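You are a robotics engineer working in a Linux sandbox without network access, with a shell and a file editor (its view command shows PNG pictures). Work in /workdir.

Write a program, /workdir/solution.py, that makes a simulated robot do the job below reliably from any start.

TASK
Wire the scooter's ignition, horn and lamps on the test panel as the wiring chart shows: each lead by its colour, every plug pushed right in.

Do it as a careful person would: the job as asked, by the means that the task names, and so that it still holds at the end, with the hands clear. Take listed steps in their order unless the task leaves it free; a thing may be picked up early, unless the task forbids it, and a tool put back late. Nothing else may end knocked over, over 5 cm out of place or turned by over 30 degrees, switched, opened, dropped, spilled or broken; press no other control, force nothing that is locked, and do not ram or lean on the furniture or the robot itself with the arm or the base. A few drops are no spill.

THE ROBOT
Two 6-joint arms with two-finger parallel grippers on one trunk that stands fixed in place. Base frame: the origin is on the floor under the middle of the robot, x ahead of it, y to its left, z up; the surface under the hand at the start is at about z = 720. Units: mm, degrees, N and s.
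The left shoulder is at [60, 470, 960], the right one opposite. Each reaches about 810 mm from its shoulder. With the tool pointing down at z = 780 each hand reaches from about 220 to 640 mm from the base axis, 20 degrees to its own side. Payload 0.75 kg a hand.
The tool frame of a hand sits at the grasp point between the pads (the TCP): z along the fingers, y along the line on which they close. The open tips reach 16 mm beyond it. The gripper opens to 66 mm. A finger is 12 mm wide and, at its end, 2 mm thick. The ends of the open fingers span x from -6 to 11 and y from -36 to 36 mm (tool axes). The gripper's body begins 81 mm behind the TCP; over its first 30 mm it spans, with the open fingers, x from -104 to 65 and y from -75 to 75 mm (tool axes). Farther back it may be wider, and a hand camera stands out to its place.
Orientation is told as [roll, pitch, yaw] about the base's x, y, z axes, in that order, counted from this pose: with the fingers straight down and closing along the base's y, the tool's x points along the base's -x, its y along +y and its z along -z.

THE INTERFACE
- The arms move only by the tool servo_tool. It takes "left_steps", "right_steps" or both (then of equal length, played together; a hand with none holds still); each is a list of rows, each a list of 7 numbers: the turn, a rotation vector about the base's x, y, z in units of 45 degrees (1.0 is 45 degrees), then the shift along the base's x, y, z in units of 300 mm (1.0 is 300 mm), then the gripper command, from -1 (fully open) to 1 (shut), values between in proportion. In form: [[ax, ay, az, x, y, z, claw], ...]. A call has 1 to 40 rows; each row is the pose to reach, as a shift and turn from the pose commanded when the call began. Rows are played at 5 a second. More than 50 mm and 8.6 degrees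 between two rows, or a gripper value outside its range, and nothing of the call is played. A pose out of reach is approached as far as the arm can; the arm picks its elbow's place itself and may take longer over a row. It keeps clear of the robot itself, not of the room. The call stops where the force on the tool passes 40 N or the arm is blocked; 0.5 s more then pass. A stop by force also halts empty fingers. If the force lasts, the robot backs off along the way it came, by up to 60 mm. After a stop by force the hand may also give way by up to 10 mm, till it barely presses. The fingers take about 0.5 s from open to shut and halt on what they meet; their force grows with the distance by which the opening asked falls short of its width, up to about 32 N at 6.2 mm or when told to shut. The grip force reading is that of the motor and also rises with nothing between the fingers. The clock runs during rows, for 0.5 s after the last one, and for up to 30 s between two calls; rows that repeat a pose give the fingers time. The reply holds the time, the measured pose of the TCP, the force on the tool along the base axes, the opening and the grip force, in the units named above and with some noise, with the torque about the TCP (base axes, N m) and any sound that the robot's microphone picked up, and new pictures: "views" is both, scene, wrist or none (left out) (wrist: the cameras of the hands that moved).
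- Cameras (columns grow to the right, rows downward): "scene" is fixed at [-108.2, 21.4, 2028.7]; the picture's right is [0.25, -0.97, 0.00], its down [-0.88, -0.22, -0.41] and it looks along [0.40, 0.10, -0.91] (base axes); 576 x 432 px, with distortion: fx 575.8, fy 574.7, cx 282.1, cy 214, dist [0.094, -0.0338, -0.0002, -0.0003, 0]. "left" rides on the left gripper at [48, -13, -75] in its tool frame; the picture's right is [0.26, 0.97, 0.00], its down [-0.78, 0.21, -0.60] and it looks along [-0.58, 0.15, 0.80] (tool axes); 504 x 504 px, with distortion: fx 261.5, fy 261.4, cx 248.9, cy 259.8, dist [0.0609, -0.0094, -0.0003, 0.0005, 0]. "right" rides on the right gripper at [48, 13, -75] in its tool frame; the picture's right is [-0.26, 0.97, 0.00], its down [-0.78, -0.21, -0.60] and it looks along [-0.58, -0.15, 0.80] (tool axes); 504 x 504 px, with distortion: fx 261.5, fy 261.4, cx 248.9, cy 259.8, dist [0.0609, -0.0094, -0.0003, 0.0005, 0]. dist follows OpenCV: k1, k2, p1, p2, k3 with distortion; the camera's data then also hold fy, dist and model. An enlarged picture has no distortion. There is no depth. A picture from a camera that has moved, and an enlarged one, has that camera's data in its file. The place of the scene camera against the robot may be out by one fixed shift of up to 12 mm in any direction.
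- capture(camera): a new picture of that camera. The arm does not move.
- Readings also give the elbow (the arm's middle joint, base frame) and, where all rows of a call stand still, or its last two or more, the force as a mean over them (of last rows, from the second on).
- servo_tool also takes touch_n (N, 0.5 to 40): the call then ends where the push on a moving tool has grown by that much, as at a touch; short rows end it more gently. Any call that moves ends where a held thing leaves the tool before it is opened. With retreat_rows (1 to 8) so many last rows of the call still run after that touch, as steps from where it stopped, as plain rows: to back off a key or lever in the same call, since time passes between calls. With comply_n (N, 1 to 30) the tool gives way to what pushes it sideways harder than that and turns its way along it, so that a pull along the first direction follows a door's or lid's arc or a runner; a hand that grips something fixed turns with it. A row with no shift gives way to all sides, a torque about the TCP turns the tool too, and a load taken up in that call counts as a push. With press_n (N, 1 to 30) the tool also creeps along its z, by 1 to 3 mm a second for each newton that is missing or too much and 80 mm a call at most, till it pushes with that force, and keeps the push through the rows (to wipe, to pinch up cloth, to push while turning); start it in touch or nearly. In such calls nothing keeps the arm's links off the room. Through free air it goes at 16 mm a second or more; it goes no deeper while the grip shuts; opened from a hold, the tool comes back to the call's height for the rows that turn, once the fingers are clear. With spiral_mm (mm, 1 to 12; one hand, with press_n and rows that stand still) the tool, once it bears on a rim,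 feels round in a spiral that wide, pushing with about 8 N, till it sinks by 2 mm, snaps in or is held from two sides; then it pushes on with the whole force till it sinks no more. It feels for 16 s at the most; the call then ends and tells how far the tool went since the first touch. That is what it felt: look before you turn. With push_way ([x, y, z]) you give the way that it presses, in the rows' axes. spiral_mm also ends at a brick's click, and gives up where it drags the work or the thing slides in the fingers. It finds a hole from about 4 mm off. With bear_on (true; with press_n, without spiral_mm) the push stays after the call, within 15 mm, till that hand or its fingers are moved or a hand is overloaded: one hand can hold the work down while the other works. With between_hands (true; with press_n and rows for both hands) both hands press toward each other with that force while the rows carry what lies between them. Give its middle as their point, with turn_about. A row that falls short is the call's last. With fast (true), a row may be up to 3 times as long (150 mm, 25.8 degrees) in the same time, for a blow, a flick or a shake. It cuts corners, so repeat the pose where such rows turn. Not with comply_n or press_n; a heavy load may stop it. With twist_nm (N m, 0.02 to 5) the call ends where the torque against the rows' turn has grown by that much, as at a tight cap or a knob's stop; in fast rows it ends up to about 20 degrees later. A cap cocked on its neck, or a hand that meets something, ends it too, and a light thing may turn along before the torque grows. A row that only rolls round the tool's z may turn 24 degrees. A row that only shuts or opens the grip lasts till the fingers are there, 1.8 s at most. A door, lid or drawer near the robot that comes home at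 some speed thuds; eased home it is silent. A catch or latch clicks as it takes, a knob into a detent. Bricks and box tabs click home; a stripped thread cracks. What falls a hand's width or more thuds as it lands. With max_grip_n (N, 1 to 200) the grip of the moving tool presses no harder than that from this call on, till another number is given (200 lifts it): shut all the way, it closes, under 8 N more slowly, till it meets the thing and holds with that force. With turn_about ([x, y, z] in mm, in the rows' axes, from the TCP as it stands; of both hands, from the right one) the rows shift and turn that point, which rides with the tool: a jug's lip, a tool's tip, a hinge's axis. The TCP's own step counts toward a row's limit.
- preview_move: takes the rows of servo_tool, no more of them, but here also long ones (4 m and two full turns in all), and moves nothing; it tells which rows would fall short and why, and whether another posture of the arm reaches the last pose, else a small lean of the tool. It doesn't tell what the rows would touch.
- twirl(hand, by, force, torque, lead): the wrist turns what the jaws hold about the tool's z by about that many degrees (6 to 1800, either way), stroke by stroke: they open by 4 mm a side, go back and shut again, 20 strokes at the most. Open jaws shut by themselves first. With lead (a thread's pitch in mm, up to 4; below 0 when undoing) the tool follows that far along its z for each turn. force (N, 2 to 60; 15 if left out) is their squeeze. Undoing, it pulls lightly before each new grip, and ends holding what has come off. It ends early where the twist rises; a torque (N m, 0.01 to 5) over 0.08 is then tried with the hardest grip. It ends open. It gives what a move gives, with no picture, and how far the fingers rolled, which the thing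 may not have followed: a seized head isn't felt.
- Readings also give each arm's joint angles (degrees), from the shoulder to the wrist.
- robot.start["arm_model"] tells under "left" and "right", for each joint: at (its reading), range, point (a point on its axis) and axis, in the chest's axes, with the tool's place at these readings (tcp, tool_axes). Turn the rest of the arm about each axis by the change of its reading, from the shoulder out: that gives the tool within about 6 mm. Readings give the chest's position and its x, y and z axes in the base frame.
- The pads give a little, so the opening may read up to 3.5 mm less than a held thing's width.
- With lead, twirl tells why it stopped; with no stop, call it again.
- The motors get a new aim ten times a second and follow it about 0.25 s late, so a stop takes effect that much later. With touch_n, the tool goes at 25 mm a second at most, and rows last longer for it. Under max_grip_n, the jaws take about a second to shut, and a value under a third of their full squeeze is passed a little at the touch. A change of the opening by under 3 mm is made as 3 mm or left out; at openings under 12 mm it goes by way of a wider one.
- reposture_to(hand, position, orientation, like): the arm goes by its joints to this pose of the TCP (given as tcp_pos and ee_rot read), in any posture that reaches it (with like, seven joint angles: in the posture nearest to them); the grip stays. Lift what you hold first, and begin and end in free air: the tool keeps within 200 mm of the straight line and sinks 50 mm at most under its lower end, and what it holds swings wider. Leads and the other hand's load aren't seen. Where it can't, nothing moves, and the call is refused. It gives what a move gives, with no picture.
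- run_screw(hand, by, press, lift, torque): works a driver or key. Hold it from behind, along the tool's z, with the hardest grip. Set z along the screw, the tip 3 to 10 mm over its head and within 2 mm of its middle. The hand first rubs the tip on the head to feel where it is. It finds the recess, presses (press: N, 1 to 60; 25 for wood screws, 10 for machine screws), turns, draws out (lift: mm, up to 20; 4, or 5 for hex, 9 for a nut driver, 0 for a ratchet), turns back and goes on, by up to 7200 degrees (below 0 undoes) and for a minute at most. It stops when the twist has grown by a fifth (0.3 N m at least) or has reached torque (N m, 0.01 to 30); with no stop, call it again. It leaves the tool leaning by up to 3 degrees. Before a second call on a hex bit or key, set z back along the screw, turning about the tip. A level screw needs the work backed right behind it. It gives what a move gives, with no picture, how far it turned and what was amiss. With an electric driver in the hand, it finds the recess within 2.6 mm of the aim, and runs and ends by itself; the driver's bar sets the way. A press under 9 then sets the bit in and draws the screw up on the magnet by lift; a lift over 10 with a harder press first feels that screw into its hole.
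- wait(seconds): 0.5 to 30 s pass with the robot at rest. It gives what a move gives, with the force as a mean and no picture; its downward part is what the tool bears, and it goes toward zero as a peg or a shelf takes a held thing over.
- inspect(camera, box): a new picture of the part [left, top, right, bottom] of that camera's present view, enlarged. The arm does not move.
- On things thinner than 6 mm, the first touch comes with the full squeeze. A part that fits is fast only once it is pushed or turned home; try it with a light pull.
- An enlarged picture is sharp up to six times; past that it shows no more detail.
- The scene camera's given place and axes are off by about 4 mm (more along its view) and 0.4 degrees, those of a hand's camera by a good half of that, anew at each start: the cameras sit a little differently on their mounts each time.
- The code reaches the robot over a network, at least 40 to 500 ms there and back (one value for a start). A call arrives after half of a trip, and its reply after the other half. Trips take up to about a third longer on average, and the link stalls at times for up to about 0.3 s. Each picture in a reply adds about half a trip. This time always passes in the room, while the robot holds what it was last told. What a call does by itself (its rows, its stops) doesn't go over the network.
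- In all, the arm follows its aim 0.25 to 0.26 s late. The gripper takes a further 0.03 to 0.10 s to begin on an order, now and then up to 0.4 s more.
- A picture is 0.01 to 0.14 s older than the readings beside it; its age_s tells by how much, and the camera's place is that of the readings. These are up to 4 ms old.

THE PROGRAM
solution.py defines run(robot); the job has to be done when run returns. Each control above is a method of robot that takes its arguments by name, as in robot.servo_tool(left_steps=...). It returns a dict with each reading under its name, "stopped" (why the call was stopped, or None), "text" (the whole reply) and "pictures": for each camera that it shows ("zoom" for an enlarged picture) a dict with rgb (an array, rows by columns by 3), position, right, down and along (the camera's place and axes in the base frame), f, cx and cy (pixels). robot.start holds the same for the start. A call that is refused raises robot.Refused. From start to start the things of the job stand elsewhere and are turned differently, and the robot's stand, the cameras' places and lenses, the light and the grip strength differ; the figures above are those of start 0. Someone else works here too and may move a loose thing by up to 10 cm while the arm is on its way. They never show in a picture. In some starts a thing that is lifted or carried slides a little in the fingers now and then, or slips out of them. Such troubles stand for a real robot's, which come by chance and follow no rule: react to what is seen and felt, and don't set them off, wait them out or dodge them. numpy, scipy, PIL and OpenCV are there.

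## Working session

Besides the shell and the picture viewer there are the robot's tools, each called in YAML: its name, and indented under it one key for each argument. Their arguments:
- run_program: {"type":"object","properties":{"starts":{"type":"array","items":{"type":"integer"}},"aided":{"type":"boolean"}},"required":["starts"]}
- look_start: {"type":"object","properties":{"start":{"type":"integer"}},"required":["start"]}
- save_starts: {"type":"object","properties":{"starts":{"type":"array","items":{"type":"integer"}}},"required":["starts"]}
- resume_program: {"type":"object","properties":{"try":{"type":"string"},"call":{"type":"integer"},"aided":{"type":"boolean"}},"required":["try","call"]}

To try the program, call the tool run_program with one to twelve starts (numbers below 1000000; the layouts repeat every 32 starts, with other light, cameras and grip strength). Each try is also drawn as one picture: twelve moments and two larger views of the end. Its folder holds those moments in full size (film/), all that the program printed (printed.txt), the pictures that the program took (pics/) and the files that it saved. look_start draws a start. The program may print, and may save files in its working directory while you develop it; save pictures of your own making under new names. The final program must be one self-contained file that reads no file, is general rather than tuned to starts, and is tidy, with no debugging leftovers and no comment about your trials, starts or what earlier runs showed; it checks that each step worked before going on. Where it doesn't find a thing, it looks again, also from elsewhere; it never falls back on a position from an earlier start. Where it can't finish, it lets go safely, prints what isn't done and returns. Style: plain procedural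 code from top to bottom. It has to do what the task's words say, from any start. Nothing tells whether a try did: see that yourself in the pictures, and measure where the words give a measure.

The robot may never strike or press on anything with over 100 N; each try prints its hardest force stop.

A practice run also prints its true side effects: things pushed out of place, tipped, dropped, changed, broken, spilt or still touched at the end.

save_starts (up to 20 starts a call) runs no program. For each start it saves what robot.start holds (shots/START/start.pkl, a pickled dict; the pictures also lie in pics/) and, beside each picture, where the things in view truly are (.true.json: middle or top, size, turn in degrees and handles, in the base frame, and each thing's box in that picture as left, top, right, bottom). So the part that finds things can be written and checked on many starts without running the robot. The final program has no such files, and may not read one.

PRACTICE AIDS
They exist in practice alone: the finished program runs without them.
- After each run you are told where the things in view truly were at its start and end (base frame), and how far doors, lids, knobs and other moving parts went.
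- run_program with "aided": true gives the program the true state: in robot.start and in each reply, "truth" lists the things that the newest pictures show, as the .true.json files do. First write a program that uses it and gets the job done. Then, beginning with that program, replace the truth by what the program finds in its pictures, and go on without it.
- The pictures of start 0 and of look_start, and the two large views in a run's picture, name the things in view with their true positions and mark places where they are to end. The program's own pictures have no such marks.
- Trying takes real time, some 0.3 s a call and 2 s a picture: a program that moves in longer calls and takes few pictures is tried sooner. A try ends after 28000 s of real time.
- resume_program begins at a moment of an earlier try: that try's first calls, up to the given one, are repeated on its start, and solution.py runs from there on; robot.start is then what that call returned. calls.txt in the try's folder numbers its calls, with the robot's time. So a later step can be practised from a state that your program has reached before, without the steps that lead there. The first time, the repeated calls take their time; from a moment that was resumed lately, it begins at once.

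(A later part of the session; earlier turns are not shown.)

```bash
cd /workdir; ls; wc -l core.py panel.py plug.py job.py dev.py; cat mk.sh; cat core.py
```

```text
__pycache__
base.py
centres.json
core.py
core_v3.py
dev.py
e1.py
e10.py
e11.py
e12.py
e13.py
e14.py
e15.py
e16.py
e17.py
e2.py
e3.py
e4.py
e5.py
e6.py
e7.py
e8.py
e9.py
empty.py
fit.py
font.py
job.py
job_v1.py
job_v2.py
job_v3.py
lib.py
log.sh
mk.sh
ortho.py
panel.py
pics
plug.py
plug_old.py
plug_v3.py
ref.py
runs
shots
show.py
solution.py
st.py
start0
t1.py
t10.py
t11.py
t12.py
t13.py
t14.py
t15.py
t16.py
t17.py
t18.py
t19.py
t2.py
t20.py
t21.py
t22.py
t23.py
t24.py
t25.py
t26.py
t27.py
t28.py
t3.py
t4.py
t5.py
t6.py
t7.py
t8.py
t9.py
tmp
vis.py
  263 core.py
  212 panel.py
  208 plug.py
  661 job.py
   31 dev.py
 1375 total
#!/bin/bash
# mk.sh exp.py [statefile]
cd /workdir
cat core.py panel.py plug.py $( [ -f job.py ] && echo job.py ) dev.py > solution.py
if [ -n "$2" ]; then python3 -c "
import base64,zlib;print('DATA =',repr(base64.b64encode(zlib.compress(open('$2','rb').read())).decode()))" >> solution.py; fi
cat $1 >> solution.py
python3 -m py_compile solution.py
import cv2
import numpy as np
from scipy.ndimage import gaussian_filter1d
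from scipy.spatial.transform import Rotation

# ---------------------------------------------------------------- geometry

inv, norm = np.linalg.inv, np.linalg.norm
UP = np.array([0.0, 0.0, 1.0])


def unit(v):
    return np.asarray(v, float) / max(norm(v), 1e-9)


def wrap(angle):
    return (angle + 180) % 360 - 180


def turn(vector):
    """Rotation matrix of a rotation vector in degrees."""
    return cv2.Rodrigues(np.radians(np.array(vector, float)))[0]


def zyz(a, b, c=0.0):
    return turn([0, 0, a]) @ turn([0, b, 0]) @ turn([0, 0, c])


def frame(R=np.eye(3), p=(0, 0, 0)):
    T = np.eye(4)
    T[:3, :3], T[:3, 3] = R, p
    return T


def nudge(v):
    return frame(turn(v[:3]), v[3:6])


def twist(T):
    return np.r_[Rotation.from_matrix(T[:3, :3]).as_rotvec(degrees=True), T[:3, 3]]


def apply(T, points):
    return np.asarray(points, float) @ T[:3, :3].T + T[:3, 3]


def attitude(heading, tilt):
    """Tool axes with the fingers swung from straight down toward a heading; the camera is below them if tilt > 0."""
    return zyz(heading, 180 - tilt)


# ---------------------------------------------------------------- arm model

SIDE = {'left': -1, 'right': 1}
UPPER_ARM, FOREARM, HAND, CRANK = 305.94, 300.0, 200.0, 11.31
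LIMITS = np.array([[-170, -100, 30, -160, 8, -163], [170, 67, 170, 160, 115, 163]], float)
SOFTNESS = np.array([0.5, 0.23, 0.235, 0.68, 0.46, 0.8])  # degrees per N m
state = {}


def forward(hand, q):
    forearm = zyz(q[0], q[1] + q[2])
    R = forearm @ zyz(*q[3:])
    wrist = state[hand]['shoulder'] + UPPER_ARM * zyz(q[0], q[1] + CRANK)[:, 2] + FOREARM * forearm[:, 2]
    return frame(R, wrist + HAND * R[:, 2])


def inverse(hand, T):
    """Elbow-up joint angles for a tool pose in the base frame, clipped to the arm's length."""
    w = T[:3, 3] - HAND * T[:3, 2] - state[hand]['shoulder']
    d = np.clip(norm(w), 20, UPPER_ARM + FOREARM - 0.01)
    lean = np.degrees(np.arctan2(np.hypot(w[0], w[1]), w[2]))
    upper = lean - np.degrees(np.arccos((UPPER_ARM ** 2 + d * d - FOREARM ** 2) / (2 * UPPER_ARM * d)))
    fore = lean + np.degrees(np.arccos((FOREARM ** 2 + d * d - UPPER_ARM ** 2) / (2 * FOREARM * d)))
    waist = np.degrees(np.arctan2(w[1], w[0]))
    W = zyz(waist, fore).T @ T[:3, :3]
    wrist = np.degrees([np.arctan2(W[1, 2], W[0, 2]), np.arccos(np.clip(W[2, 2], -1, 1)), np.arctan2(W[2, 1], -W[2, 0])])
    return np.r_[waist, upper - CRANK, fore - upper + CRANK, wrist]


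def gravity_load(q):
    """Rough torque of the arm's own weight on each joint, in N m."""
    upper, fore = zyz(q[0], q[1] + CRANK), zyz(q[0], q[1] + q[2])
    tool = fore @ zyz(*q[3:])
    wrist = 0.95 * (90 * tool[:, 2] - 8 * tool[:, 0])
    elbow = wrist + 1.36 * FOREARM * fore[:, 2]
    shoulder = elbow + 2.24 * UPPER_ARM * upper[:, 2]
    axes = [UP, upper[:, 1], upper[:, 1], fore[:, 2], fore @ zyz(q[3], 0)[:, 1], tool[:, 2]]
    return np.array([m[0] * a[1] - m[1] * a[0] for m, a in zip([shoulder, shoulder, elbow, wrist, wrist, wrist], axes)]) * 9.81e-3


# The calibration vector holds the panel's pose, then for each arm: joint offsets, joint sag per N m,
# the error of the arm's foot, that of the camera's mount, and a remainder that only holds near the last look.
ARM_SPREAD = np.r_[[2.0] * 6, 0.001, 0.15, 0.2, 0.6, 0.6, 0.3, [0.15] * 3, [1.0] * 3, [0.3] * 3, [2.0] * 3, [0.15] * 3, [0.7] * 3]
OFFSET, SAG, FOOT, MOUNT, REST = (slice(6 * i, 6 * i + 6) for i in range(5))


def arm_part(hand):
    return slice(6, 36) if hand == 'left' else slice(36, 66)


def nearness(hand, q):
    return np.exp(-np.abs(q - state[hand]['seen_at']).max() / 25)


def true_tool(hand, q, x=None):
    """Where the tool really is over the panel when the joints read q."""
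    x = state['x'] if x is None else x
    arm = x[arm_part(hand)]
    foot = frame(p=state[hand]['shoulder'])
    T = foot @ nudge(arm[FOOT]) @ inv(foot) @ forward(hand, q + arm[OFFSET] + arm[SAG] * gravity_load(q))
    return inv(nudge(x[:6])) @ T @ nudge(arm[REST] * nearness(hand, q))


def tool_camera(hand, x=None):
    x = state['x'] if x is None else x
    return state[hand]['mount'] @ nudge(x[arm_part(hand)][MOUNT])


def joints_for(hand, T):
    """The joint readings at which the tool really is at T."""
    aim = nudge(state['x'][:6]) @ T
    for _ in range(3):
        q = inverse(hand, aim)
        aim = forward(hand, q) @ inv(true_tool(hand, q)) @ T
    return inverse(hand, aim)


def tool(hand):
    return true_tool(hand, state[hand]['q'])


def jacobian(function, x, steps):
    base = function(x)
    return np.stack([(function(x + np.eye(len(x))[i] * s) - base) / s if s else 0 * base for i, s in enumerate(steps)], 1)


def calibrate(hand, residual):
    """Kalman update of the calibration; residual(x) is in units of its own noise."""
    x0, P = state['x'], state['P']
    steps = np.zeros(len(x0))
    steps[:6] = steps[arm_part(hand)] = 0.01
    x = x0
    for _ in range(3):
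        A = jacobian(residual, x, steps)
        gain = P @ A.T @ inv(A @ P @ A.T + np.eye(len(A)))
        x, before = x0 - gain @ (residual(x) - A @ (x - x0)), x
        if np.abs(x - before).max() < 0.5:
            break
    keep = np.eye(len(x)) - gain @ A
    state['x'], state['P'] = x, keep @ P @ keep.T + gain @ gain.T


# ---------------------------------------------------------------- motion

def take_readings(reply):
    state['reply'] = reply
    state['snaps'] += 'snap' in reply.get('text', '')
    for hand in SIDE:
        R = Rotation.from_euler('xyz', reply[hand + '_ee_rot'], degrees=True).as_matrix() @ attitude(0, 0)
        arm = state[hand]
        arm['q'] = inverse(hand, frame(R, reply[hand + '_tcp_pos']))
        arm['gap'] = reply[hand + '_finger_gap']
        arm['force'] = np.array(reply[hand + '_ft_force'], float)


def play(hand, aims, start, **options):
    """Send joint aims as rows, counted from the aim that the arm now holds."""
    claw = float(np.clip(1 - state[hand]['opening'] / 33, -1, 1))
    poses = [forward(hand, start)]
    for a, b in zip([start] + aims, aims):
        for n in range(1, 200):
            part = [forward(hand, a + (b - a) * i / n) for i in range(n + 1)]
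            steps = np.array([twist(inv(before) @ after) for before, after in zip(part, part[1:])])
            if norm(steps[:, :3], axis=1).max() < 7.5 and norm(steps[:, 3:], axis=1).max() < 42:
                break
        poses += part[1:]
    for first in range(0, len(poses) - 1, 40):
        origin = poses[first]
        rows = [[*map(float, twist(T @ inv(origin))[:3] / 45), *map(float, (T[:3, 3] - origin[:3, 3]) / 300), claw]
                for T in poses[first + 1:first + 41]]
        take_readings(state['robot'].servo_tool(**{hand + '_steps': rows}, **options))
        if state['reply']['stopped']:
            note(hand, 'STOP', state[hand]['force'], state['reply']['stopped'][:100])  # DEBUG
            return False
    return True


def friction_band(load):
    """How far each joint's aim must lead before the joint moves, in degrees."""
    return np.array([0.1, 0.15, 0.1, 0.1, 0.1, 0.05]) + np.array([0, 0.075, 0.03, 0, 0, 0]) * np.abs(load)


def follow(hand, path, hold=0, **options):
    """Run through joint readings, leading each joint by about the width of its friction band."""
    arm = state[hand]
    start, slack = arm['q'], arm['slack']
    band = friction_band(gravity_load(path[-1]))
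    aims, lead, before = [], slack, start
    for q in path:
        lead = np.where(np.abs(q - before) > 0.025, band * np.sign(q - before), lead)
        aims.append(q + lead)
        before = q
    done = play(hand, aims + aims[-1:] * hold, start + slack, **options)
    arm['slack'] = np.where(np.abs(arm['q'] - start) > 1.0, lead, np.clip(aims[-1] - arm['q'], -band, band))
    return done


def settle(hand, T, tolerance=0.5, tries=4):
    """Correct by the readings until the tool is at T."""
    for _ in range(tries):
        miss = twist(inv(T) @ tool(hand))
        if norm(miss[3:]) < tolerance and norm(miss[:3]) < 0.7 + tolerance / 3:
            return True
        follow(hand, [joints_for(hand, T)], hold=1)
    return False


def line(hand, start, end, step):
    """Joint readings along a straight move of the tool."""
    change = twist(end @ inv(start))[:3]
    n = int(max(norm(end[:3, 3] - start[:3, 3]) / step, norm(change) / 6)) + 1
    return [joints_for(hand, frame(turn(change * s) @ start[:3, :3], start[:3, 3] + (end[:3, 3] - start[:3, 3]) * s))
            for s in np.arange(1, n + 1) / n]


def glide(hand, T, step=20, hold=1, **options):
    return follow(hand, line(hand, tool(hand), T, step), hold, **options)


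def bring_to(hand, q, place, point=(0, 0, 0)):
    """The same wrist angles, with the other joints changed to put a point of the tool at a place."""
    def miss(v):
        return apply(true_tool(hand, np.r_[v, q[3:]]), point) - place

    v = q[:3]
    for _ in range(4):
        A = jacobian(miss, v, [0.01] * 3)
        v = np.maximum(v - inv(A.T @ A + 0.05 * np.eye(3)) @ A.T @ miss(v), [-180, -180, 20])
    return np.r_[v, q[3:]]


def yielding(hand, q, point, force):
    """How far the joints' aims must lie beyond q for a point of the tool to push down with this force."""
    A = jacobian(lambda v: apply(true_tool(hand, v), point), q, [0.01] * 6)
    torque = np.degrees(A.T @ force) / 1000
    return SOFTNESS * torque + friction_band(gravity_load(q) - torque) * [0, 0.8, 0, 0, 0, 0]


def set_opening(hand, opening, rows=2, **options):
    state[hand]['opening'] = opening
    q = state[hand]['q']
    play(hand, [q] * rows, q, **options)


def start_up(robot):
    state['robot'], state['snaps'] = robot, 0
    for hand in SIDE:
        shoulder = np.array(robot.start['arm_model'][hand]['point'][1]) + np.round(robot.start['chest position'])
        state[hand] = dict(shoulder=shoulder, opening=66.0, plug=None, slack=np.zeros(6), seen_at=np.zeros(6))
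        right, along = unit([-0.256 * SIDE[hand], 0.9667, 0]), unit([-0.5768, -0.1528 * SIDE[hand], 0.8025])
        state[hand]['mount'] = frame(np.c_[right, np.cross(along, right), along], [47.7, 12.65 * SIDE[hand], -75.25])
    take_readings(robot.start)
```

```bash
cd /workdir; cat job.py
```

```text
# ---------------------------------------------------------------- room to move

# Upright shapes: x, y, half length, half width, rounding and top.
FIXTURES = [
    (0, 0, 2000, 2000, 0, BOARD_Z), (0, 0, *PLATE_HALF, 0, PLATE_Z),
    (-4, 142, 14, 39.5, 0, 0), (-4, 42, 14, 39.5, 0, 0), (-4, -50, 14, 21.5, 0, 0), (-4, -140, 14, 21.5, 0, 0),  # socket blocks
    (-72, 35, 14, 99.5, 0, 0), (-72, -115, 14, 21.5, 0, 0),
    (58, 142, 44, 44, 44, 10), (56, 42, 17, 35, 0, 14), (80, 42, 15, 8, 0, 8), (58, -50, 36, 36, 36, 0),  # magneto, coil, horn
    (58, -140, 44, 44, 44, 24), (-70, -163, 16, 22, 0, 2), (-70, 163, 19, 24, 0, 10),  # lamps, switch
    (0, 200, 20, 5, 0, -28), (0, -200, 20, 5, 0, -28), (110, 0, 5, 20, 0, -28), (-110, 0, 5, 20, 0, -28),  # cleats
    (265, 0, 100, 330, 0, -10), (276, 0, 100, 330, 0, 40), (289, 0, 100, 330, 0, 100), (305, 0, 100, 330, 0, 220),  # chart
    (0, 770, 2000, 200, 0, 2000), (220, -740, 300, 300, 0, 200)]  # wall, engine
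TRUNK = (0, 0, 172, 600, 0, 885)


def lattice(xs, ys, zs):
    return np.stack(np.meshgrid(xs, ys, zs), -1).reshape(-1, 3).astype(float)


def hand_points(opening):
    """Points on the fingers, the gripper's body, the two cameras and the wrist, in the tool's frame."""
    sections = np.array([(-81, -30, 25, 2, 40), (-30, -18, 16, 2, 25), (-6, -9.3, 12.2, 1, 14), (16, -1.4, 8.9, 0, 2)])
    parts = []
    for z in (16, 11, 5, -2, -10, -20, -32, -45, -60):
        back, front, inner, outer = (np.interp(z, sections[:, 0], column) for column in sections.T[1:])
        parts.append(lattice([back, front], np.outer([-1, 1], np.array([inner, outer]) + opening / 2).ravel(), z))
    across = np.linspace(-1, 1, 5)
    return np.vstack(parts + [
        lattice([-30, 25], np.linspace(-75, 75, 13), [-81, -125]), lattice([-35, 35], [-35, 35], [-160, -200]),
        lattice([36, 48], 20 * across, -72), lattice([50, 66], 30 * across, [-81, -110]),
        lattice([-55, -80], 25 * across, -81), lattice(-104, 25 * across, [-96, -130])])


def distance_to(shapes, points):
    s = np.reshape(shapes, (-1, 6))
    d = np.abs(points[:, None, :2] - s[:, :2]) - s[:, 2:4] + s[:, 4:5]
    flat = norm(d.clip(0), axis=2) + d.max(2).clip(None, 0) - s[:, 4]
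    high = points[:, None, 2] - s[:, 5]
    return np.where((flat > 0) & (high > 0), np.hypot(flat, high), np.maximum(flat, high)).min(1, initial=1e3)


def seated_shapes(top):
    return [(*SOCKETS[socket][:2], 7, 7, 7, top) for socket in state['seated']]


def awkwardness(hand, T, points):
    """A price for a pose: it grows toward the joints' limits and toward things, and is endless beyond them."""
    panel = nudge(state['x'][:6])
    q = inverse(hand, panel @ T) - state['x'][arm_part(hand)][OFFSET]
    slack = np.minimum(q - LIMITS[0], LIMITS[1] - q)
    if slack.min() < 0:
        return np.inf
    placed, reach = apply(T, points), norm(points - FINGERTIP, axis=1)
    room = np.minimum(distance_to(FIXTURES + seated_shapes(36), placed), distance_to([TRUNK], apply(panel, placed))) - 0.04 * reach
    if room.min() < 0:
        return np.inf
    crowded = (1 - room / (1 + 0.08 * reach)).clip(0).max()
    brushed = (1 - distance_to(seated_shapes(75), placed) / 15).clip(0, 1).max()
    return ((1 - slack / [20, 20, 20, 20, 27, 20]).clip(0) ** 2).sum() * 4 + crowded * 4 + brushed * 2


def raised(T, height):
    return frame(p=height * UP) @ T


def above(T, points, level):
    """The pose lifted, if need be, till all the points are at this level."""
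    return raised(T, max(0, level - apply(T, points)[:, 2].min()))


def holding(hand):
    return state[hand]['opening'] == 0 and 9 < state[hand]['gap'] < 16


def travel(hand, T, level=110, load=()):
    """Go to T by way of a level that the hand and its load stay above."""
    points = np.vstack([hand_points(state[hand]['opening']), *load])
    for _ in range(3):
        start, end = above(tool(hand), points, level), above(T, points, level)
        path = line(hand, tool(hand), start, 25)
        first, last = path[-1], joints_for(hand, end)
        n = int(max(np.abs(last - first).max() / 7, norm(end[:3, 3] - start[:3, 3]) / 35)) + 1
        for s in np.arange(1, n) / n:
            q = first + (last - first) * s
            pose = frame(true_tool(hand, q)[:3, :3], start[:3, 3] + (end[:3, 3] - start[:3, 3]) * s)
            path.append(bring_to(hand, q, above(pose, points, level)[:3, 3]))
        follow(hand, path + [last] + line(hand, end, T, 20), hold=1)
        if norm(tool(hand)[:3, 3] - T[:3, 3]) < 20:
            return True
        note(hand, 'SHORT', T[:3, 3])  # DEBUG
        if len(load) and not holding(hand):
            break
    return False


def park(hand):
    state[hand]['opening'] = 66.0
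    travel(hand, inv(nudge(state['x'][:6])) @ frame(attitude(0, 0), (310, -440 * SIDE[hand], SOCKET_HEIGHT + 260)), 140)


def call_up(hand):
    """Make this the hand at work, with the other one out of its way."""
    if state['at work'] not in (None, hand):
        park(state['at work'])
    state['at work'] = hand


def outward(hand, point):
    return heading_of(apply(nudge(state['x'][:6]), point) - state[hand]['shoulder'])


# ---------------------------------------------------------------- getting to know the arms

def viewpoint(target, R, distance):
    return frame(R, np.array(target, float) - distance * R[:, 2] - 10 * R[:, 0])


def learn_arm(hand):
    """Look at the panel from several sides, to learn where the arm, its camera and its fingers truly are."""
    call_up(hand)
    pics = []
    side = -SIDE[hand]
    for (x, y), swing, tilt, distance in [((-30, 90), 30, 0, 190), ((-30, 20), 80, 25, 90), ((-30, 40), 85, 50, 80),
                                          ((-30, 100), -25, 0, 100), ((-10, 130), 115, -35, 90), ((-30, 40), 0, 35, 110)]:
        target = np.array([x, y * side, 0])
        options = [viewpoint(target, attitude(outward(hand, target) + side * swing * s, tilt + more), distance)
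                   for s in (1, 0.75, 0.5, 0.25, 0) for more in (0, -15, 15, 30, 45)]
        T = next((T for T in options if awkwardness(hand, T, hand_points(66)) < 3), None)
        if T is not None:
            travel(hand, T, 60)
            pics.append(look(hand))
            note(hand, 'learn', pics[-1]['marks'], pic=pics[-1])  # DEBUG
            if not pics[0]['marks']:
                return False
    if sum(pic['marks'] > 0 for pic in pics) < 3:
        return False
    find_fingers(hand, pics)
    return True


# ---------------------------------------------------------------- finding plugs

LOOKOUTS = [(x, y, BOARD_Z) for y in (260, -260, 100, -100, 370, -370) for x in (-110, 50)] + [(-140, 0, BOARD_Z)]


def close_up(hand, point, half):
    """An enlarged picture of what lies within so many mm of a point."""
    arm = state[hand]
    T = tool(hand) @ tool_camera(hand)
    pic = dict(f=262, cx=252, cy=252, T=T)
    size = np.clip(half * pic['f'] / max(apply(inv(T), point)[2], 30), 42, 250)
    corner = np.clip(pixels(pic, point) - size, 0, 504 - 2 * size)
    pic = dict(state['robot'].inspect(camera=hand, box=[int(b) for b in (*corner, *(corner + 2 * size))])['pictures']['zoom'])
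    arm['q'] = inverse(hand, camera_frame(pic) @ inv(arm['mount']))
    return dict(pic, T=tool(hand) @ tool_camera(hand))


def measure_plug(hand, colour, P, doubt, sway, least=0.62):
    """The pose of the plug that should be near P, or None if too few of its edges are seen."""
    pic = close_up(hand, P[:3, 3], 30 + 2 * doubt)
    ray = unit(P[:3, 3] - pic['T'][:3, 3])
    rough, score = match_plug([pic], colour, P, doubt * np.eye(3) + 1.5 * doubt * np.outer(ray, ray), sway)
    fits = []
    for start, rounds in ((P, 0), (rough, 0), (rough, 2), (P, 2)):
        if all(share < least + 0.18 for _, share in fits):
            fits.append(fit_plug(pic, start, rounds))
    P, share = max(fits, key=lambda fit: fit[1])
    note(hand, 'plug', colour, score, share, P[:3, 3], P[:3, 2], pic=pic, plug=P)  # DEBUG
    return P if share > least else None


def mouth(socket):
    return np.array([*SOCKETS[socket][:2], 0.0])


def standing_plug(socket, short=0):
    return plug_frame(mouth(socket) + (BODY + short) * UP, -UP)


def sockets_of(colour):
    return [socket for socket, lead in state['seated'].items() if lead == colour]


def is_seated(P):
    return any(norm(P[:3, 3] - mouth(socket) - BODY * UP) < 16 and P[2, 2] < -0.5 for socket in state['seated'])


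def overlook(target, turned, slant=0):
    """Bring the nearer hand's camera over a place and take a picture."""
    options = [(awkwardness(hand, T, hand_points(66)) + abs(tilt - slant) / 15 + abs(swing - turned) / 20 + (hand != state['at work']) * 2
                + SIDE[hand] * target[1] / 100, hand, T)
               for hand in SIDE for swing in range(-120, 121, 30) for tilt in (0, -15, 15, 30, 45)
               for T in [above(viewpoint(target, attitude(outward(hand, target) + swing, tilt), 180), hand_points(66), 120)]]
    price, hand, T = min(options, key=lambda option: option[0])
    if price == np.inf:
        return None
    call_up(hand)
    state[hand]['opening'] = 66.0
    travel(hand, T)
    return look(hand)


def find_loose_plugs(colour, socket):
    """The plugs of a colour that are not home; the search begins where the lead was last seen, and at the socket if that was tried."""
    near = state['last seen'][colour]
    views = [(near, 0), (near, 60), (near, -60)] + [(place, 0) for place in sorted(LOOKOUTS, key=lambda place: norm(place - near))]
    found, wanted = [], 2 - len(sockets_of(colour))
    for n, (target, turned) in enumerate(views):
        if len(found) == wanted or (found and n >= 3):
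            break
        pic = overlook(np.array(target, float), turned)
        if pic is None:
            continue
        note(pic['hand'], 'overlook', target, pic['marks'], pic=pic)  # DEBUG
        roughs = [rough for rough in spot_plugs(pic, colour) if not is_seated(rough)][:5]
        if socket in state['tried'] and norm(target[:2] - mouth(socket)[:2]) < 100:
            roughs.append(standing_plug(socket, 3))
        for rough in roughs:
            if len(found) < wanted and all(norm(rough[:3, 3] - other[:3, 3]) > 10 for other in found):
                P = measure_plug(pic['hand'], colour, rough, 4, 0.3)
                if P is not None and not is_seated(P) and all(norm(P[:3, 3] - other[:3, 3]) > 10 for other in found):
                    found.append(P)
    return found


# ---------------------------------------------------------------- taking hold

GOOD_ANGLES, RELEASE = (50, 56, 61), 26


def grasp_pose(P, angle, lean=0, shallow=0):
    """The tool's pose on a plug, with this angle between fingers and pin, leaning to the side about the plug's axis."""
    R = turn([0, -angle, 0])
    fingertip = np.array([shallow - 4.7 + 5.15 * abs(R[2, 2]), 0, 3])
    return plug_frame(P[:3, 3], P[:3, 2]) @ frame(turn([0, 0, lean])) @ frame(R, fingertip - R @ FINGERTIP)


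def hover(G, height):
    """The grasp drawn back so that the plug stays in the plane between the fingers."""
    return frame(p=height * unit(UP - G[:3, 1] * G[2, 1] - 0.2 * G[:3, 2])) @ G


def upright(H, socket, height, heading):
    """The tool's pose that holds the plug over a socket with the pin's tip at a height. H is the plug's pose in the hand."""
    plug = plug_frame((*SOCKETS[socket][:2], height + PIN_TIP), -UP, -zyz(heading, 90)[:, 2])
    return plug @ inv(plug_frame(H[:3, 3], H[:3, 2], -UP))


def plan_insertion(hand, H, socket):
    """The price and the heading of the easiest way to put the held plug into the socket."""
    if not 35 < np.degrees(np.arccos(H[2, 2])) < 66:
        return np.inf, 0
    points = hand_points(RELEASE)
    return min((max(awkwardness(hand, upright(H, socket, z, heading), points) for z in (-15, 30)) + abs(wrap(heading - 25)) / 60, heading)
               for heading in range(-130, 131, 5))


def insertion_price(hand, angle, socket):
    """What it will cost to put a plug that is held at this angle straight into the socket."""
    key = hand, angle, socket, len(state['seated'])
    if key not in state['prices']:
        H = inv(grasp_pose(np.eye(4), angle)) @ plug_frame((0, 0, 0), UP)
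        state['prices'][key] = plan_insertion(hand, H, socket)[0] + abs(angle - GOOD_ANGLES[0]) / 6
    return state['prices'][key]


def plan_grasp(hand, P, socket):
    """The price and the figures of the best grasp on a plug; one that has to be followed by a second grasp costs more."""
    best = np.inf, None
    regrasp = min(min(insertion_price(hand, angle, socket) for angle in GOOD_ANGLES) + 9, 22)
    if inverse(hand, nudge(state['x'][:6]) @ frame(attitude(outward(hand, P[:3, 3]), 60), P[:3, 3]))[2] < LIMITS[0, 2]:
        return best
    for angle in GOOD_ANGLES + (75, 90, 105, 120):
        onward = min(insertion_price(hand, angle, socket), regrasp)
        for opening, shallow in ((32, 0), (24, 1.4), (21, 2.9)):
            points = hand_points(opening)
            for lean in sorted([-7, 7, *range(-180, 180, 12)], key=abs):
                G = grasp_pose(P, angle, lean, shallow)
                price = onward + shallow * 1.5 + 4 * (1 + G[2, 2])
                if price < best[0] and G[2, 2] < -0.45:
                    price += awkwardness(hand, G, points)
                    if price < best[0]:
                        best = price, (opening, angle, lean, shallow)
    return best


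def check_hold(hand, colour):
    """Whether the fingers hold a plug. Its pose in the hand is measured anew, and kept unless a clearer view has shown the same."""
    arm = state[hand]
    if not holding(hand):
        note(hand, 'LOST')  # DEBUG
        return False
    pic = dict(close_up(hand, apply(tool(hand), FINGERTIP), 42), T=tool_camera(hand))
    fits = [fit_plug(pic, arm['plug'], 0)]
    if fits[0][1] < 0.75:
        fits += [fit_plug(pic, H, 0) for H in search_fingers(pic, colour)]
    H, share = max(fits, key=lambda fit: fit[1])
    before, now = (pixels(pic, apply(pose, [PIN_TIP * UP, -BODY * UP])) for pose in (arm['plug'], H))
    moved = norm(now - before, axis=1).max() * norm(H[:3, 3] - pic['T'][:3, 3]) / pic['f']
    if share > 0.56 and (moved > 0.7 or share > min(arm['clearness'], 0.75) - 0.05):
        arm['plug'], arm['clearness'] = H, share
    note(hand, 'held', share, moved, arm['plug'] is H, arm['plug'][:3, 3], np.degrees(np.arccos(arm['plug'][2, 2])), pic=pic, plug=H)  # DEBUG
    return True


def let_go(hand):
    """Open a little and draw the fingers back."""
    set_opening(hand, RELEASE, rows=3)
    glide(hand, raised(tool(hand) @ frame(p=-14 * UP), 10), step=8, hold=0)


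def close_on(hand, colour, P, G):
    """Go to the grasp G on the plug at P, take it and lift it; tells whether it came."""
    glide(hand, G, step=3)
    settle(hand, G, tolerance=1, tries=2)
    note(hand, 'down', twist(inv(G) @ tool(hand)))  # DEBUG
    set_opening(hand, 0, rows=4)
    state[hand].update(plug=inv(tool(hand)) @ P, clearness=0)
    glide(hand, raised(G, 30), step=12)
< truncated lines 322-358 >
...(x, y) for x in (-90, -45, 0, 45, 90) for y in (-245, 245)]


def plan_rest(hand, colour, socket):
    """Where on the board to put the held plug: the tool's pose there, and the angle at which this hand is to take it again.
    Without an angle it is left to the other hand; the lead will then swing it round till the pin points away from the far end."""
    H, other = state[hand]['plug'], 'left' if hand == 'right' else 'right'
    held = inv(plug_frame(H[:3, 3], H[:3, 2], -UP))
    here = apply(tool(hand), H[:3, 3])[:2]
    anchors = [SOCKETS[seat][:2] for seat in sockets_of(colour)]
    root = (anchors + [state['last seen'][colour][:2]])[0]
    leads = [place[:2] for lead, place in state['last seen'].items() if lead != colour and len(sockets_of(lead)) < 2]
    points, best = hand_points(24), (np.inf, None, None)
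    for place in np.array(RESTS):
        if any(norm(place - anchor) > 190 for anchor in anchors):
            continue
        cost = (norm(place - here) + norm(place - SOCKETS[socket][:2])) / 100 + sum(norm((place - lead) * [1, 0.7]) < 78 for lead in leads) * 8
        away = heading_of(place - root)
        swung = lying_plug(*place, BOARD_Z + RADIUS + 1, away)
        handover = min(insertion_price(other, angle, socket) for angle in GOOD_ANGLES) + 4 + min(
            awkwardness(other, grasp_pose(swung, angle), points) + more for angle, more in ((50, 0), (58, 1), (90, 8)))
        for heading in range(-180, 180, 15):
            P = lying_plug(*place, BOARD_Z + RADIUS + 1, heading)
            T = P @ held
            price = cost + abs(wrap(heading - away)) / 45
            if price < best[0]:
                price += awkwardness(hand, raised(T, 3), points)
            for angle in (*GOOD_ANGLES, None) if price < best[0] else ():
                onward = insertion_price(hand, angle, socket) + awkwardness(hand, grasp_pose(P, angle), points) if angle else handover
                if price + onward < best[0]:
                    best = price + onward, T, angle
    note(hand, 'rest', best[0], best[2], None if best[1] is None else ((best[1] @ H)[:3, 3], heading_of((best[1] @ H)[:3, 2])))  # DEBUG
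    return best[1:]


def tow(hand, colour, place):
    """Carry the held plug far enough from the lead's other end, which is out of reach at this place, to draw that after it."""
    points = hand_points(0)
    poses = [true_tool(hand, bring_to(hand, state[hand]['q'], (x, y, 70))) for x, y in RESTS]
    T = min(poses, key=lambda T: abs(norm(T[:2, 3] - place[:2]) - 310) / 10 + abs(T[1, 3] - place[1]) / 40 + min(awkwardness(hand, T, points), 99))
    note(hand, 'tow', T[:3, 3])  # DEBUG
    return carry(hand, colour, T)


def lay_down(hand, colour, socket, keep):
    """Put the held plug on the board and, if it is to be kept, take it again at a better angle. Tells whether it is held."""
    T, angle = plan_rest(hand, colour, socket)
    if T is None:
        glide(hand, raised(tool(hand), -60), step=5, touch_n=10)
    elif carry(hand, colour, raised(T, 20)):
        glide(hand, T, step=5)
        settle(hand, T, tolerance=1.5, tries=2)
    P = tool(hand) @ state[hand]['plug']
    state['last seen'][colour] = P[:3, 3]
    if keep and angle and holding(hand) and P[2, 3] < BOARD_Z + 2 * RADIUS:
        set_opening(hand, 15.5, rows=3)
        P = lying_plug(*P[:2, 3], BOARD_Z + RADIUS, heading_of(P[:3, 2]))
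        return close_on(hand, colour, P, grasp_pose(P, angle))
    let_go(hand)
    return False


# ---------------------------------------------------------------- plugging in

FINGER_CORNER = np.array([8.9, 0.0, 16.0])


def steer(hand, point, place):
    follow(hand, [bring_to(hand, state[hand]['q'], place, point)], hold=1)


def touch_down(hand, tip, target):
    """Steer the pin down onto the socket's mouth. It aims a little short, since the arm slides outward as it presses."""
    target = target - 1.1 * zyz(outward(hand, target), 90)[:, 2]
    trail = [apply(tool(hand), tip) - target]  # DEBUG
    for height in (6, 4, 3, 3, 3, 3):
        miss = apply(tool(hand), tip) - target
        if norm(miss[:2]) > 0.9 or miss[2] > 4.5:
            steer(hand, tip, target + height * UP)
            trail.append(apply(tool(hand), tip) - target)  # DEBUG
    for height in (-1, -3):
        steer(hand, tip, target + height * UP)
        trail.append(apply(tool(hand), tip) - target)  # DEBUG
    note(hand, 'enter', *trail[-4:])  # DEBUG


def push(hand, point, place, forces):
    """Press a point of the tool down, harder each round till one round after a snap, and ease off. Tells whether it snapped.
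    The push rocks round, since a plug jams unless it stands straight; only the light rounds are used far above the place."""
    arm = state[hand]
    out = zyz(outward(hand, place), 90)[:, 2]
    aim, snaps, bias = arm['q'] + arm['slack'], state['snaps'], 0
    miss = apply(tool(hand), point) - place
    variant = (len(state['seated']) + int(state['x'][3])) % 3  # DEBUG
    trail = ['ABC'[variant]]; old = np.zeros(3)  # DEBUG
    for force in forces:
        if miss[2] < 4.5 if force < 6 else miss[2] > 7:
            continue
        last = state['snaps'] > snaps
        q = bring_to(hand, arm['q'], place + max(miss[2] - 4, 0) * UP, point)
        sway = [min(force / 2, 6) * (np.sin(a) * out + 0.35 * np.cos(a) * np.cross(UP, out)) for a in -np.arange(7) * np.pi / 3] + [0]
        if variant == 0 and force > 6: sway = [old - bias * out + s * min(force / 2, 6) * out for s in (0, -1, -1, 0, 1, 1, 0, 0)]  # DEBUG
        aims = [q + yielding(hand, q, point, side + bias * out - force * UP) for side in sway]
        done = play(hand, aims, aim)
        aim = aims[-1] if done else arm['q']
        miss = apply(tool(hand), point) - place
        bias = np.clip(bias - 2 * (miss @ out + 0.08 * force), -4, 4)
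        old = np.clip(old - 2 * miss * [1, 1, 0], -7, 7); bias *= variant != 2 or force < 6  # DEBUG
        trail += [force, np.array([miss @ out, miss @ np.cross(UP, out), miss[2] + place[2]]), round(arm['force'][2]), '*' * (state['snaps'] - snaps)]  # DEBUG
        if last or not done or norm(miss[:2]) > 5 or norm(arm['force']) > 34:
            break
    note(hand, 'pushed', *trail)  # DEBUG
    play(hand, [(aim + arm['q']) / 2, arm['q']], aim)
    arm['slack'] = np.zeros(6)
    return state['snaps'] > snaps


def shortfall(hand, colour, socket):
    """How far the plug that stands in the socket is from being right down, or None if none is seen there."""
    P = measure_plug(hand, colour, standing_plug(socket, 1), 2, 0.1, least=0.52)
    if P is None or P[2, 2] > -0.95:
        return None
    eye = (tool(hand) @ tool_camera(hand))[:3, 3] - mouth(socket)
    ray = P[:3, 3] - mouth(socket) - eye
    centre = eye - ray * (eye[:2] @ ray[:2]) / (ray[:2] @ ray[:2])
    return centre[2] - BODY if norm(centre[:2]) < 3 and norm(centre - eye - ray) < 0.06 * norm(ray) else None


def see_home(hand, colour, socket, snapped):
    """With the open fingers just behind a plug that stands in its socket: make sure that it is right down.
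    If it is not, it is pushed by its tail, where the fingers cannot slide."""
    for attempt in range(5):
        short = shortfall(hand, colour, socket)
        note(hand, 'short', short)  # DEBUG
        if snapped if short is None else short < 0.1 + 0.25 * snapped + 0.2 * attempt:
            return True
        if attempt == 4:
            return False
        place = mouth(socket) + 1.5 * unit(tool(hand)[:3, 2] * [1, 1, 0]) + (2 * BODY + 1.5 + (4 if short is None else short)) * UP
        for back in (8, 3, 0, 0):
            steer(hand, FINGER_CORNER + back * UP, place + back / 2 * UP)
        set_opening(hand, 0, rows=4)
        if state[hand]['gap'] < 3:
            let_go(hand)
            return False
        snapped |= push(hand, FINGER_CORNER, place * [1, 1, 0] + (2 * BODY + 3) * UP, (12, 17, 22, 25, 27, 28, 28))
        let_go(hand)


def insert(hand, colour, socket):
    """Carry the held plug to the socket and push it home, and tell whether that worked."""
    arm = state[hand]
    for along, across in ((0, 0), (0, 0), (1.5, 0), (-1.5, 0), (0, 1.5), (0, -1.5)):
        price, heading = plan_insertion(hand, arm['plug'], socket)
        note(hand, 'insertion', price, heading)  # DEBUG
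        if price == np.inf or not carry(hand, colour, upright(arm['plug'], socket, 22, heading)):
            return False
        if awkwardness(hand, upright(arm['plug'], socket, -15, heading), hand_points(RELEASE)) == np.inf:
            continue
        glide(hand, upright(arm['plug'], socket, 10, heading), step=8)
        pic = look(hand, (90, 0, 410, 320))
        note(hand, 'over', pic['marks'], pic=pic)  # DEBUG
        if not check_hold(hand, colour):
            return False
        state['tried'].add(socket)
        tip = apply(arm['plug'], PIN_TIP * UP)
        touch_down(hand, tip, mouth(socket) + turn([0, 0, heading]) @ [along, across, 0])
        snapped = push(hand, tip, mouth(socket) - 11 * UP, (3, 4, 5, 9, 13, 17, 20, 22))
        if snapped or (apply(tool(hand), tip)[2] < -4 and check_hold(hand, colour) and apply(tool(hand) @ arm['plug'], PIN_TIP * UP)[2] < -6):
            let_go(hand)
            return see_home(hand, colour, socket, snapped)
        glide(hand, raised(tool(hand), 20), step=5)
        if not check_hold(hand, colour):
            return False
    return False


def connect(colour, socket):
    """Get a plug of this colour into the socket, and tell whether that worked."""
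    for _ in range(6):
        plugs = find_loose_plugs(colour, socket)
        if not plugs:
            return False
        prices = [min((plan_grasp(hand, P, socket)[0], hand) for hand in SIDE) for P in plugs]
        note('left', 'options', prices)  # DEBUG
        i = np.argmin([price + norm(P[:3, 3] - state['last seen'][colour]) / 5 for (price, _), P in zip(prices, plugs)])
        (price, hand), other = prices[i], plugs[i - 1][:3, 3]
        state['last seen'][colour] = other
        if price == np.inf:
            return False
        if not pick(hand, colour, plugs[i], socket):
            continue
        if prices[i - 1][0] == np.inf:
            tow(hand, colour, other)
        for keep in (True, True, True, False):
            if holding(hand) and insert(hand, colour, socket):
                state['seated'][socket] = colour
                return True
            if not holding(hand):
                state['last seen'][colour] = np.r_[tool(hand)[:2, 3], PLATE_Z]
                break
            if not lay_down(hand, colour, socket, keep):
                break
    return False


# ---------------------------------------------------------------- checking the work

def push_again(colour, socket):
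    """Go back to a plug that stands too high in its socket, and tell whether it is home then."""
    H = inv(grasp_pose(np.eye(4), GOOD_ANGLES[0])) @ plug_frame((0, 0, 0), UP)
    (price, heading), hand = min((plan_insertion(hand, H, socket), hand) for hand in SIDE)
    if price == np.inf:
        return False
    call_up(hand)
    state[hand]['opening'] = RELEASE
    T = upright(H, socket, -4, heading)
    travel(hand, T @ frame(p=-35 * UP))
    look(hand)
    glide(hand, T @ frame(p=-14 * UP), step=8)
    look(hand)
    return see_home(hand, colour, socket, False)


def is_empty(pic, socket):
    """Whether the socket's ring shows, which a plug would cover."""
    score = match_mark(pic, pic['rgb'].astype(np.float32).mean(2), pic['T'], state['marks'][list(SOCKETS).index(socket)], 2, 3)
    return score is not None and score.max() > 0.8


def check_work():
    """Look at every plug once more, since work on its neighbours may have drawn it out; those that are not home are struck off."""
    unseen, faulty = list(state['seated']), []
    for turned in (0, 60, -60):
        for y in (-100, 0, 110):
            near = [socket for socket in unseen if abs(SOCKETS[socket][1] - y) < 65]
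            pic = overlook(np.array([-35, y, BODY]), turned, 15) if near else None
            if pic is not None: note(pic['hand'], 'check', y, turned, pic['marks'], pic=pic)  # DEBUG
            for socket in near if pic is not None and pic['marks'] else ():
                short = np.inf if is_empty(pic, socket) else shortfall(pic['hand'], state['seated'][socket], socket)
                note(pic['hand'], 'checked', socket, short)  # DEBUG
                if short is not None:
                    unseen.remove(socket)
                    faulty += [socket] * int(short > 1.5)
    note('left', 'unseen', unseen, faulty)  # DEBUG
    for socket in faulty:
        colour = state['seated'].pop(socket)
        state['last seen'][colour] = mouth(socket)
        if push_again(colour, socket):
            state['seated'][socket] = colour


# ---------------------------------------------------------------- the job

# The wiring chart: each lead, its two sockets in the order in which they are wired, and the place beside the panel where it is kept.
WIRING = [('red', 'MAGNETO IGN', 'COIL IGN', (60, 255)), ('yellow', 'MAGNETO LIGHT', 'SWITCH IN', (20, 255)),
          ('white', 'SWITCH STOP', 'COIL STOP', (-70, 255)), ('green', 'HORN HORN', 'SWITCH HORN', (110, -255)),
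          ('blue', 'HEADLAMP HEAD', 'SWITCH HEAD', (20, -255)), ('purple', 'TAIL LAMP TAIL', 'SWITCH TAIL', (-70, -255))]


def find_panel():
    """Find the panel and learn both arms by it; if that fails, the arms are moved aside for another look."""
    for _ in range(3):
        state['x'] = np.r_[panel_from_afar(), np.zeros(60)]
        state['P'] = np.diag(np.r_[0.1, 0.1, 2, 15, 15, 1, ARM_SPREAD, ARM_SPREAD] ** 2)
        if learn_arm('right') and learn_arm('left'):
            return True
        for hand in SIDE:
            park(hand)
    return False


def open_jobs():
    return [(colour, socket) for colour, *sockets, _ in WIRING for socket in sockets if socket not in state['seated']]


def wire_panel():
    if not find_panel():
        print('The panel was not found.')
        return
    dump('learnt')  # DEBUG
    for _ in range(3):
        for colour, socket in open_jobs():
            ok = connect(colour, socket)  # DEBUG=connect(colour, socket)
            print('RESULT', colour, socket, ok); scene((-20, 0, 30), 300); dump(socket.replace(' ', '_'))  # DEBUG
        check_work()
        if not open_jobs():
            return


def run(robot):
    start_up(robot)
    state.update({'marks': draw_marks(), 'seated': {}, 'tried': set(), 'prices': {}, 'at work': 'right',
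                  'last seen': {colour: np.array([*place, BOARD_Z]) for colour, _, _, place in WIRING}})
    try:
        wire_panel()
    except robot.Refused as reason:
        print('A move was refused:', reason)
    if holding(state['at work']):
        let_go(state['at work'])
    park(state['at work'])
    for colour, socket in open_jobs():
        print(f'Not done: no {colour} plug is home in {socket}.')
    scene((-20, 0, 30), 300); print(' ' * 3000)  # DEBUG
```

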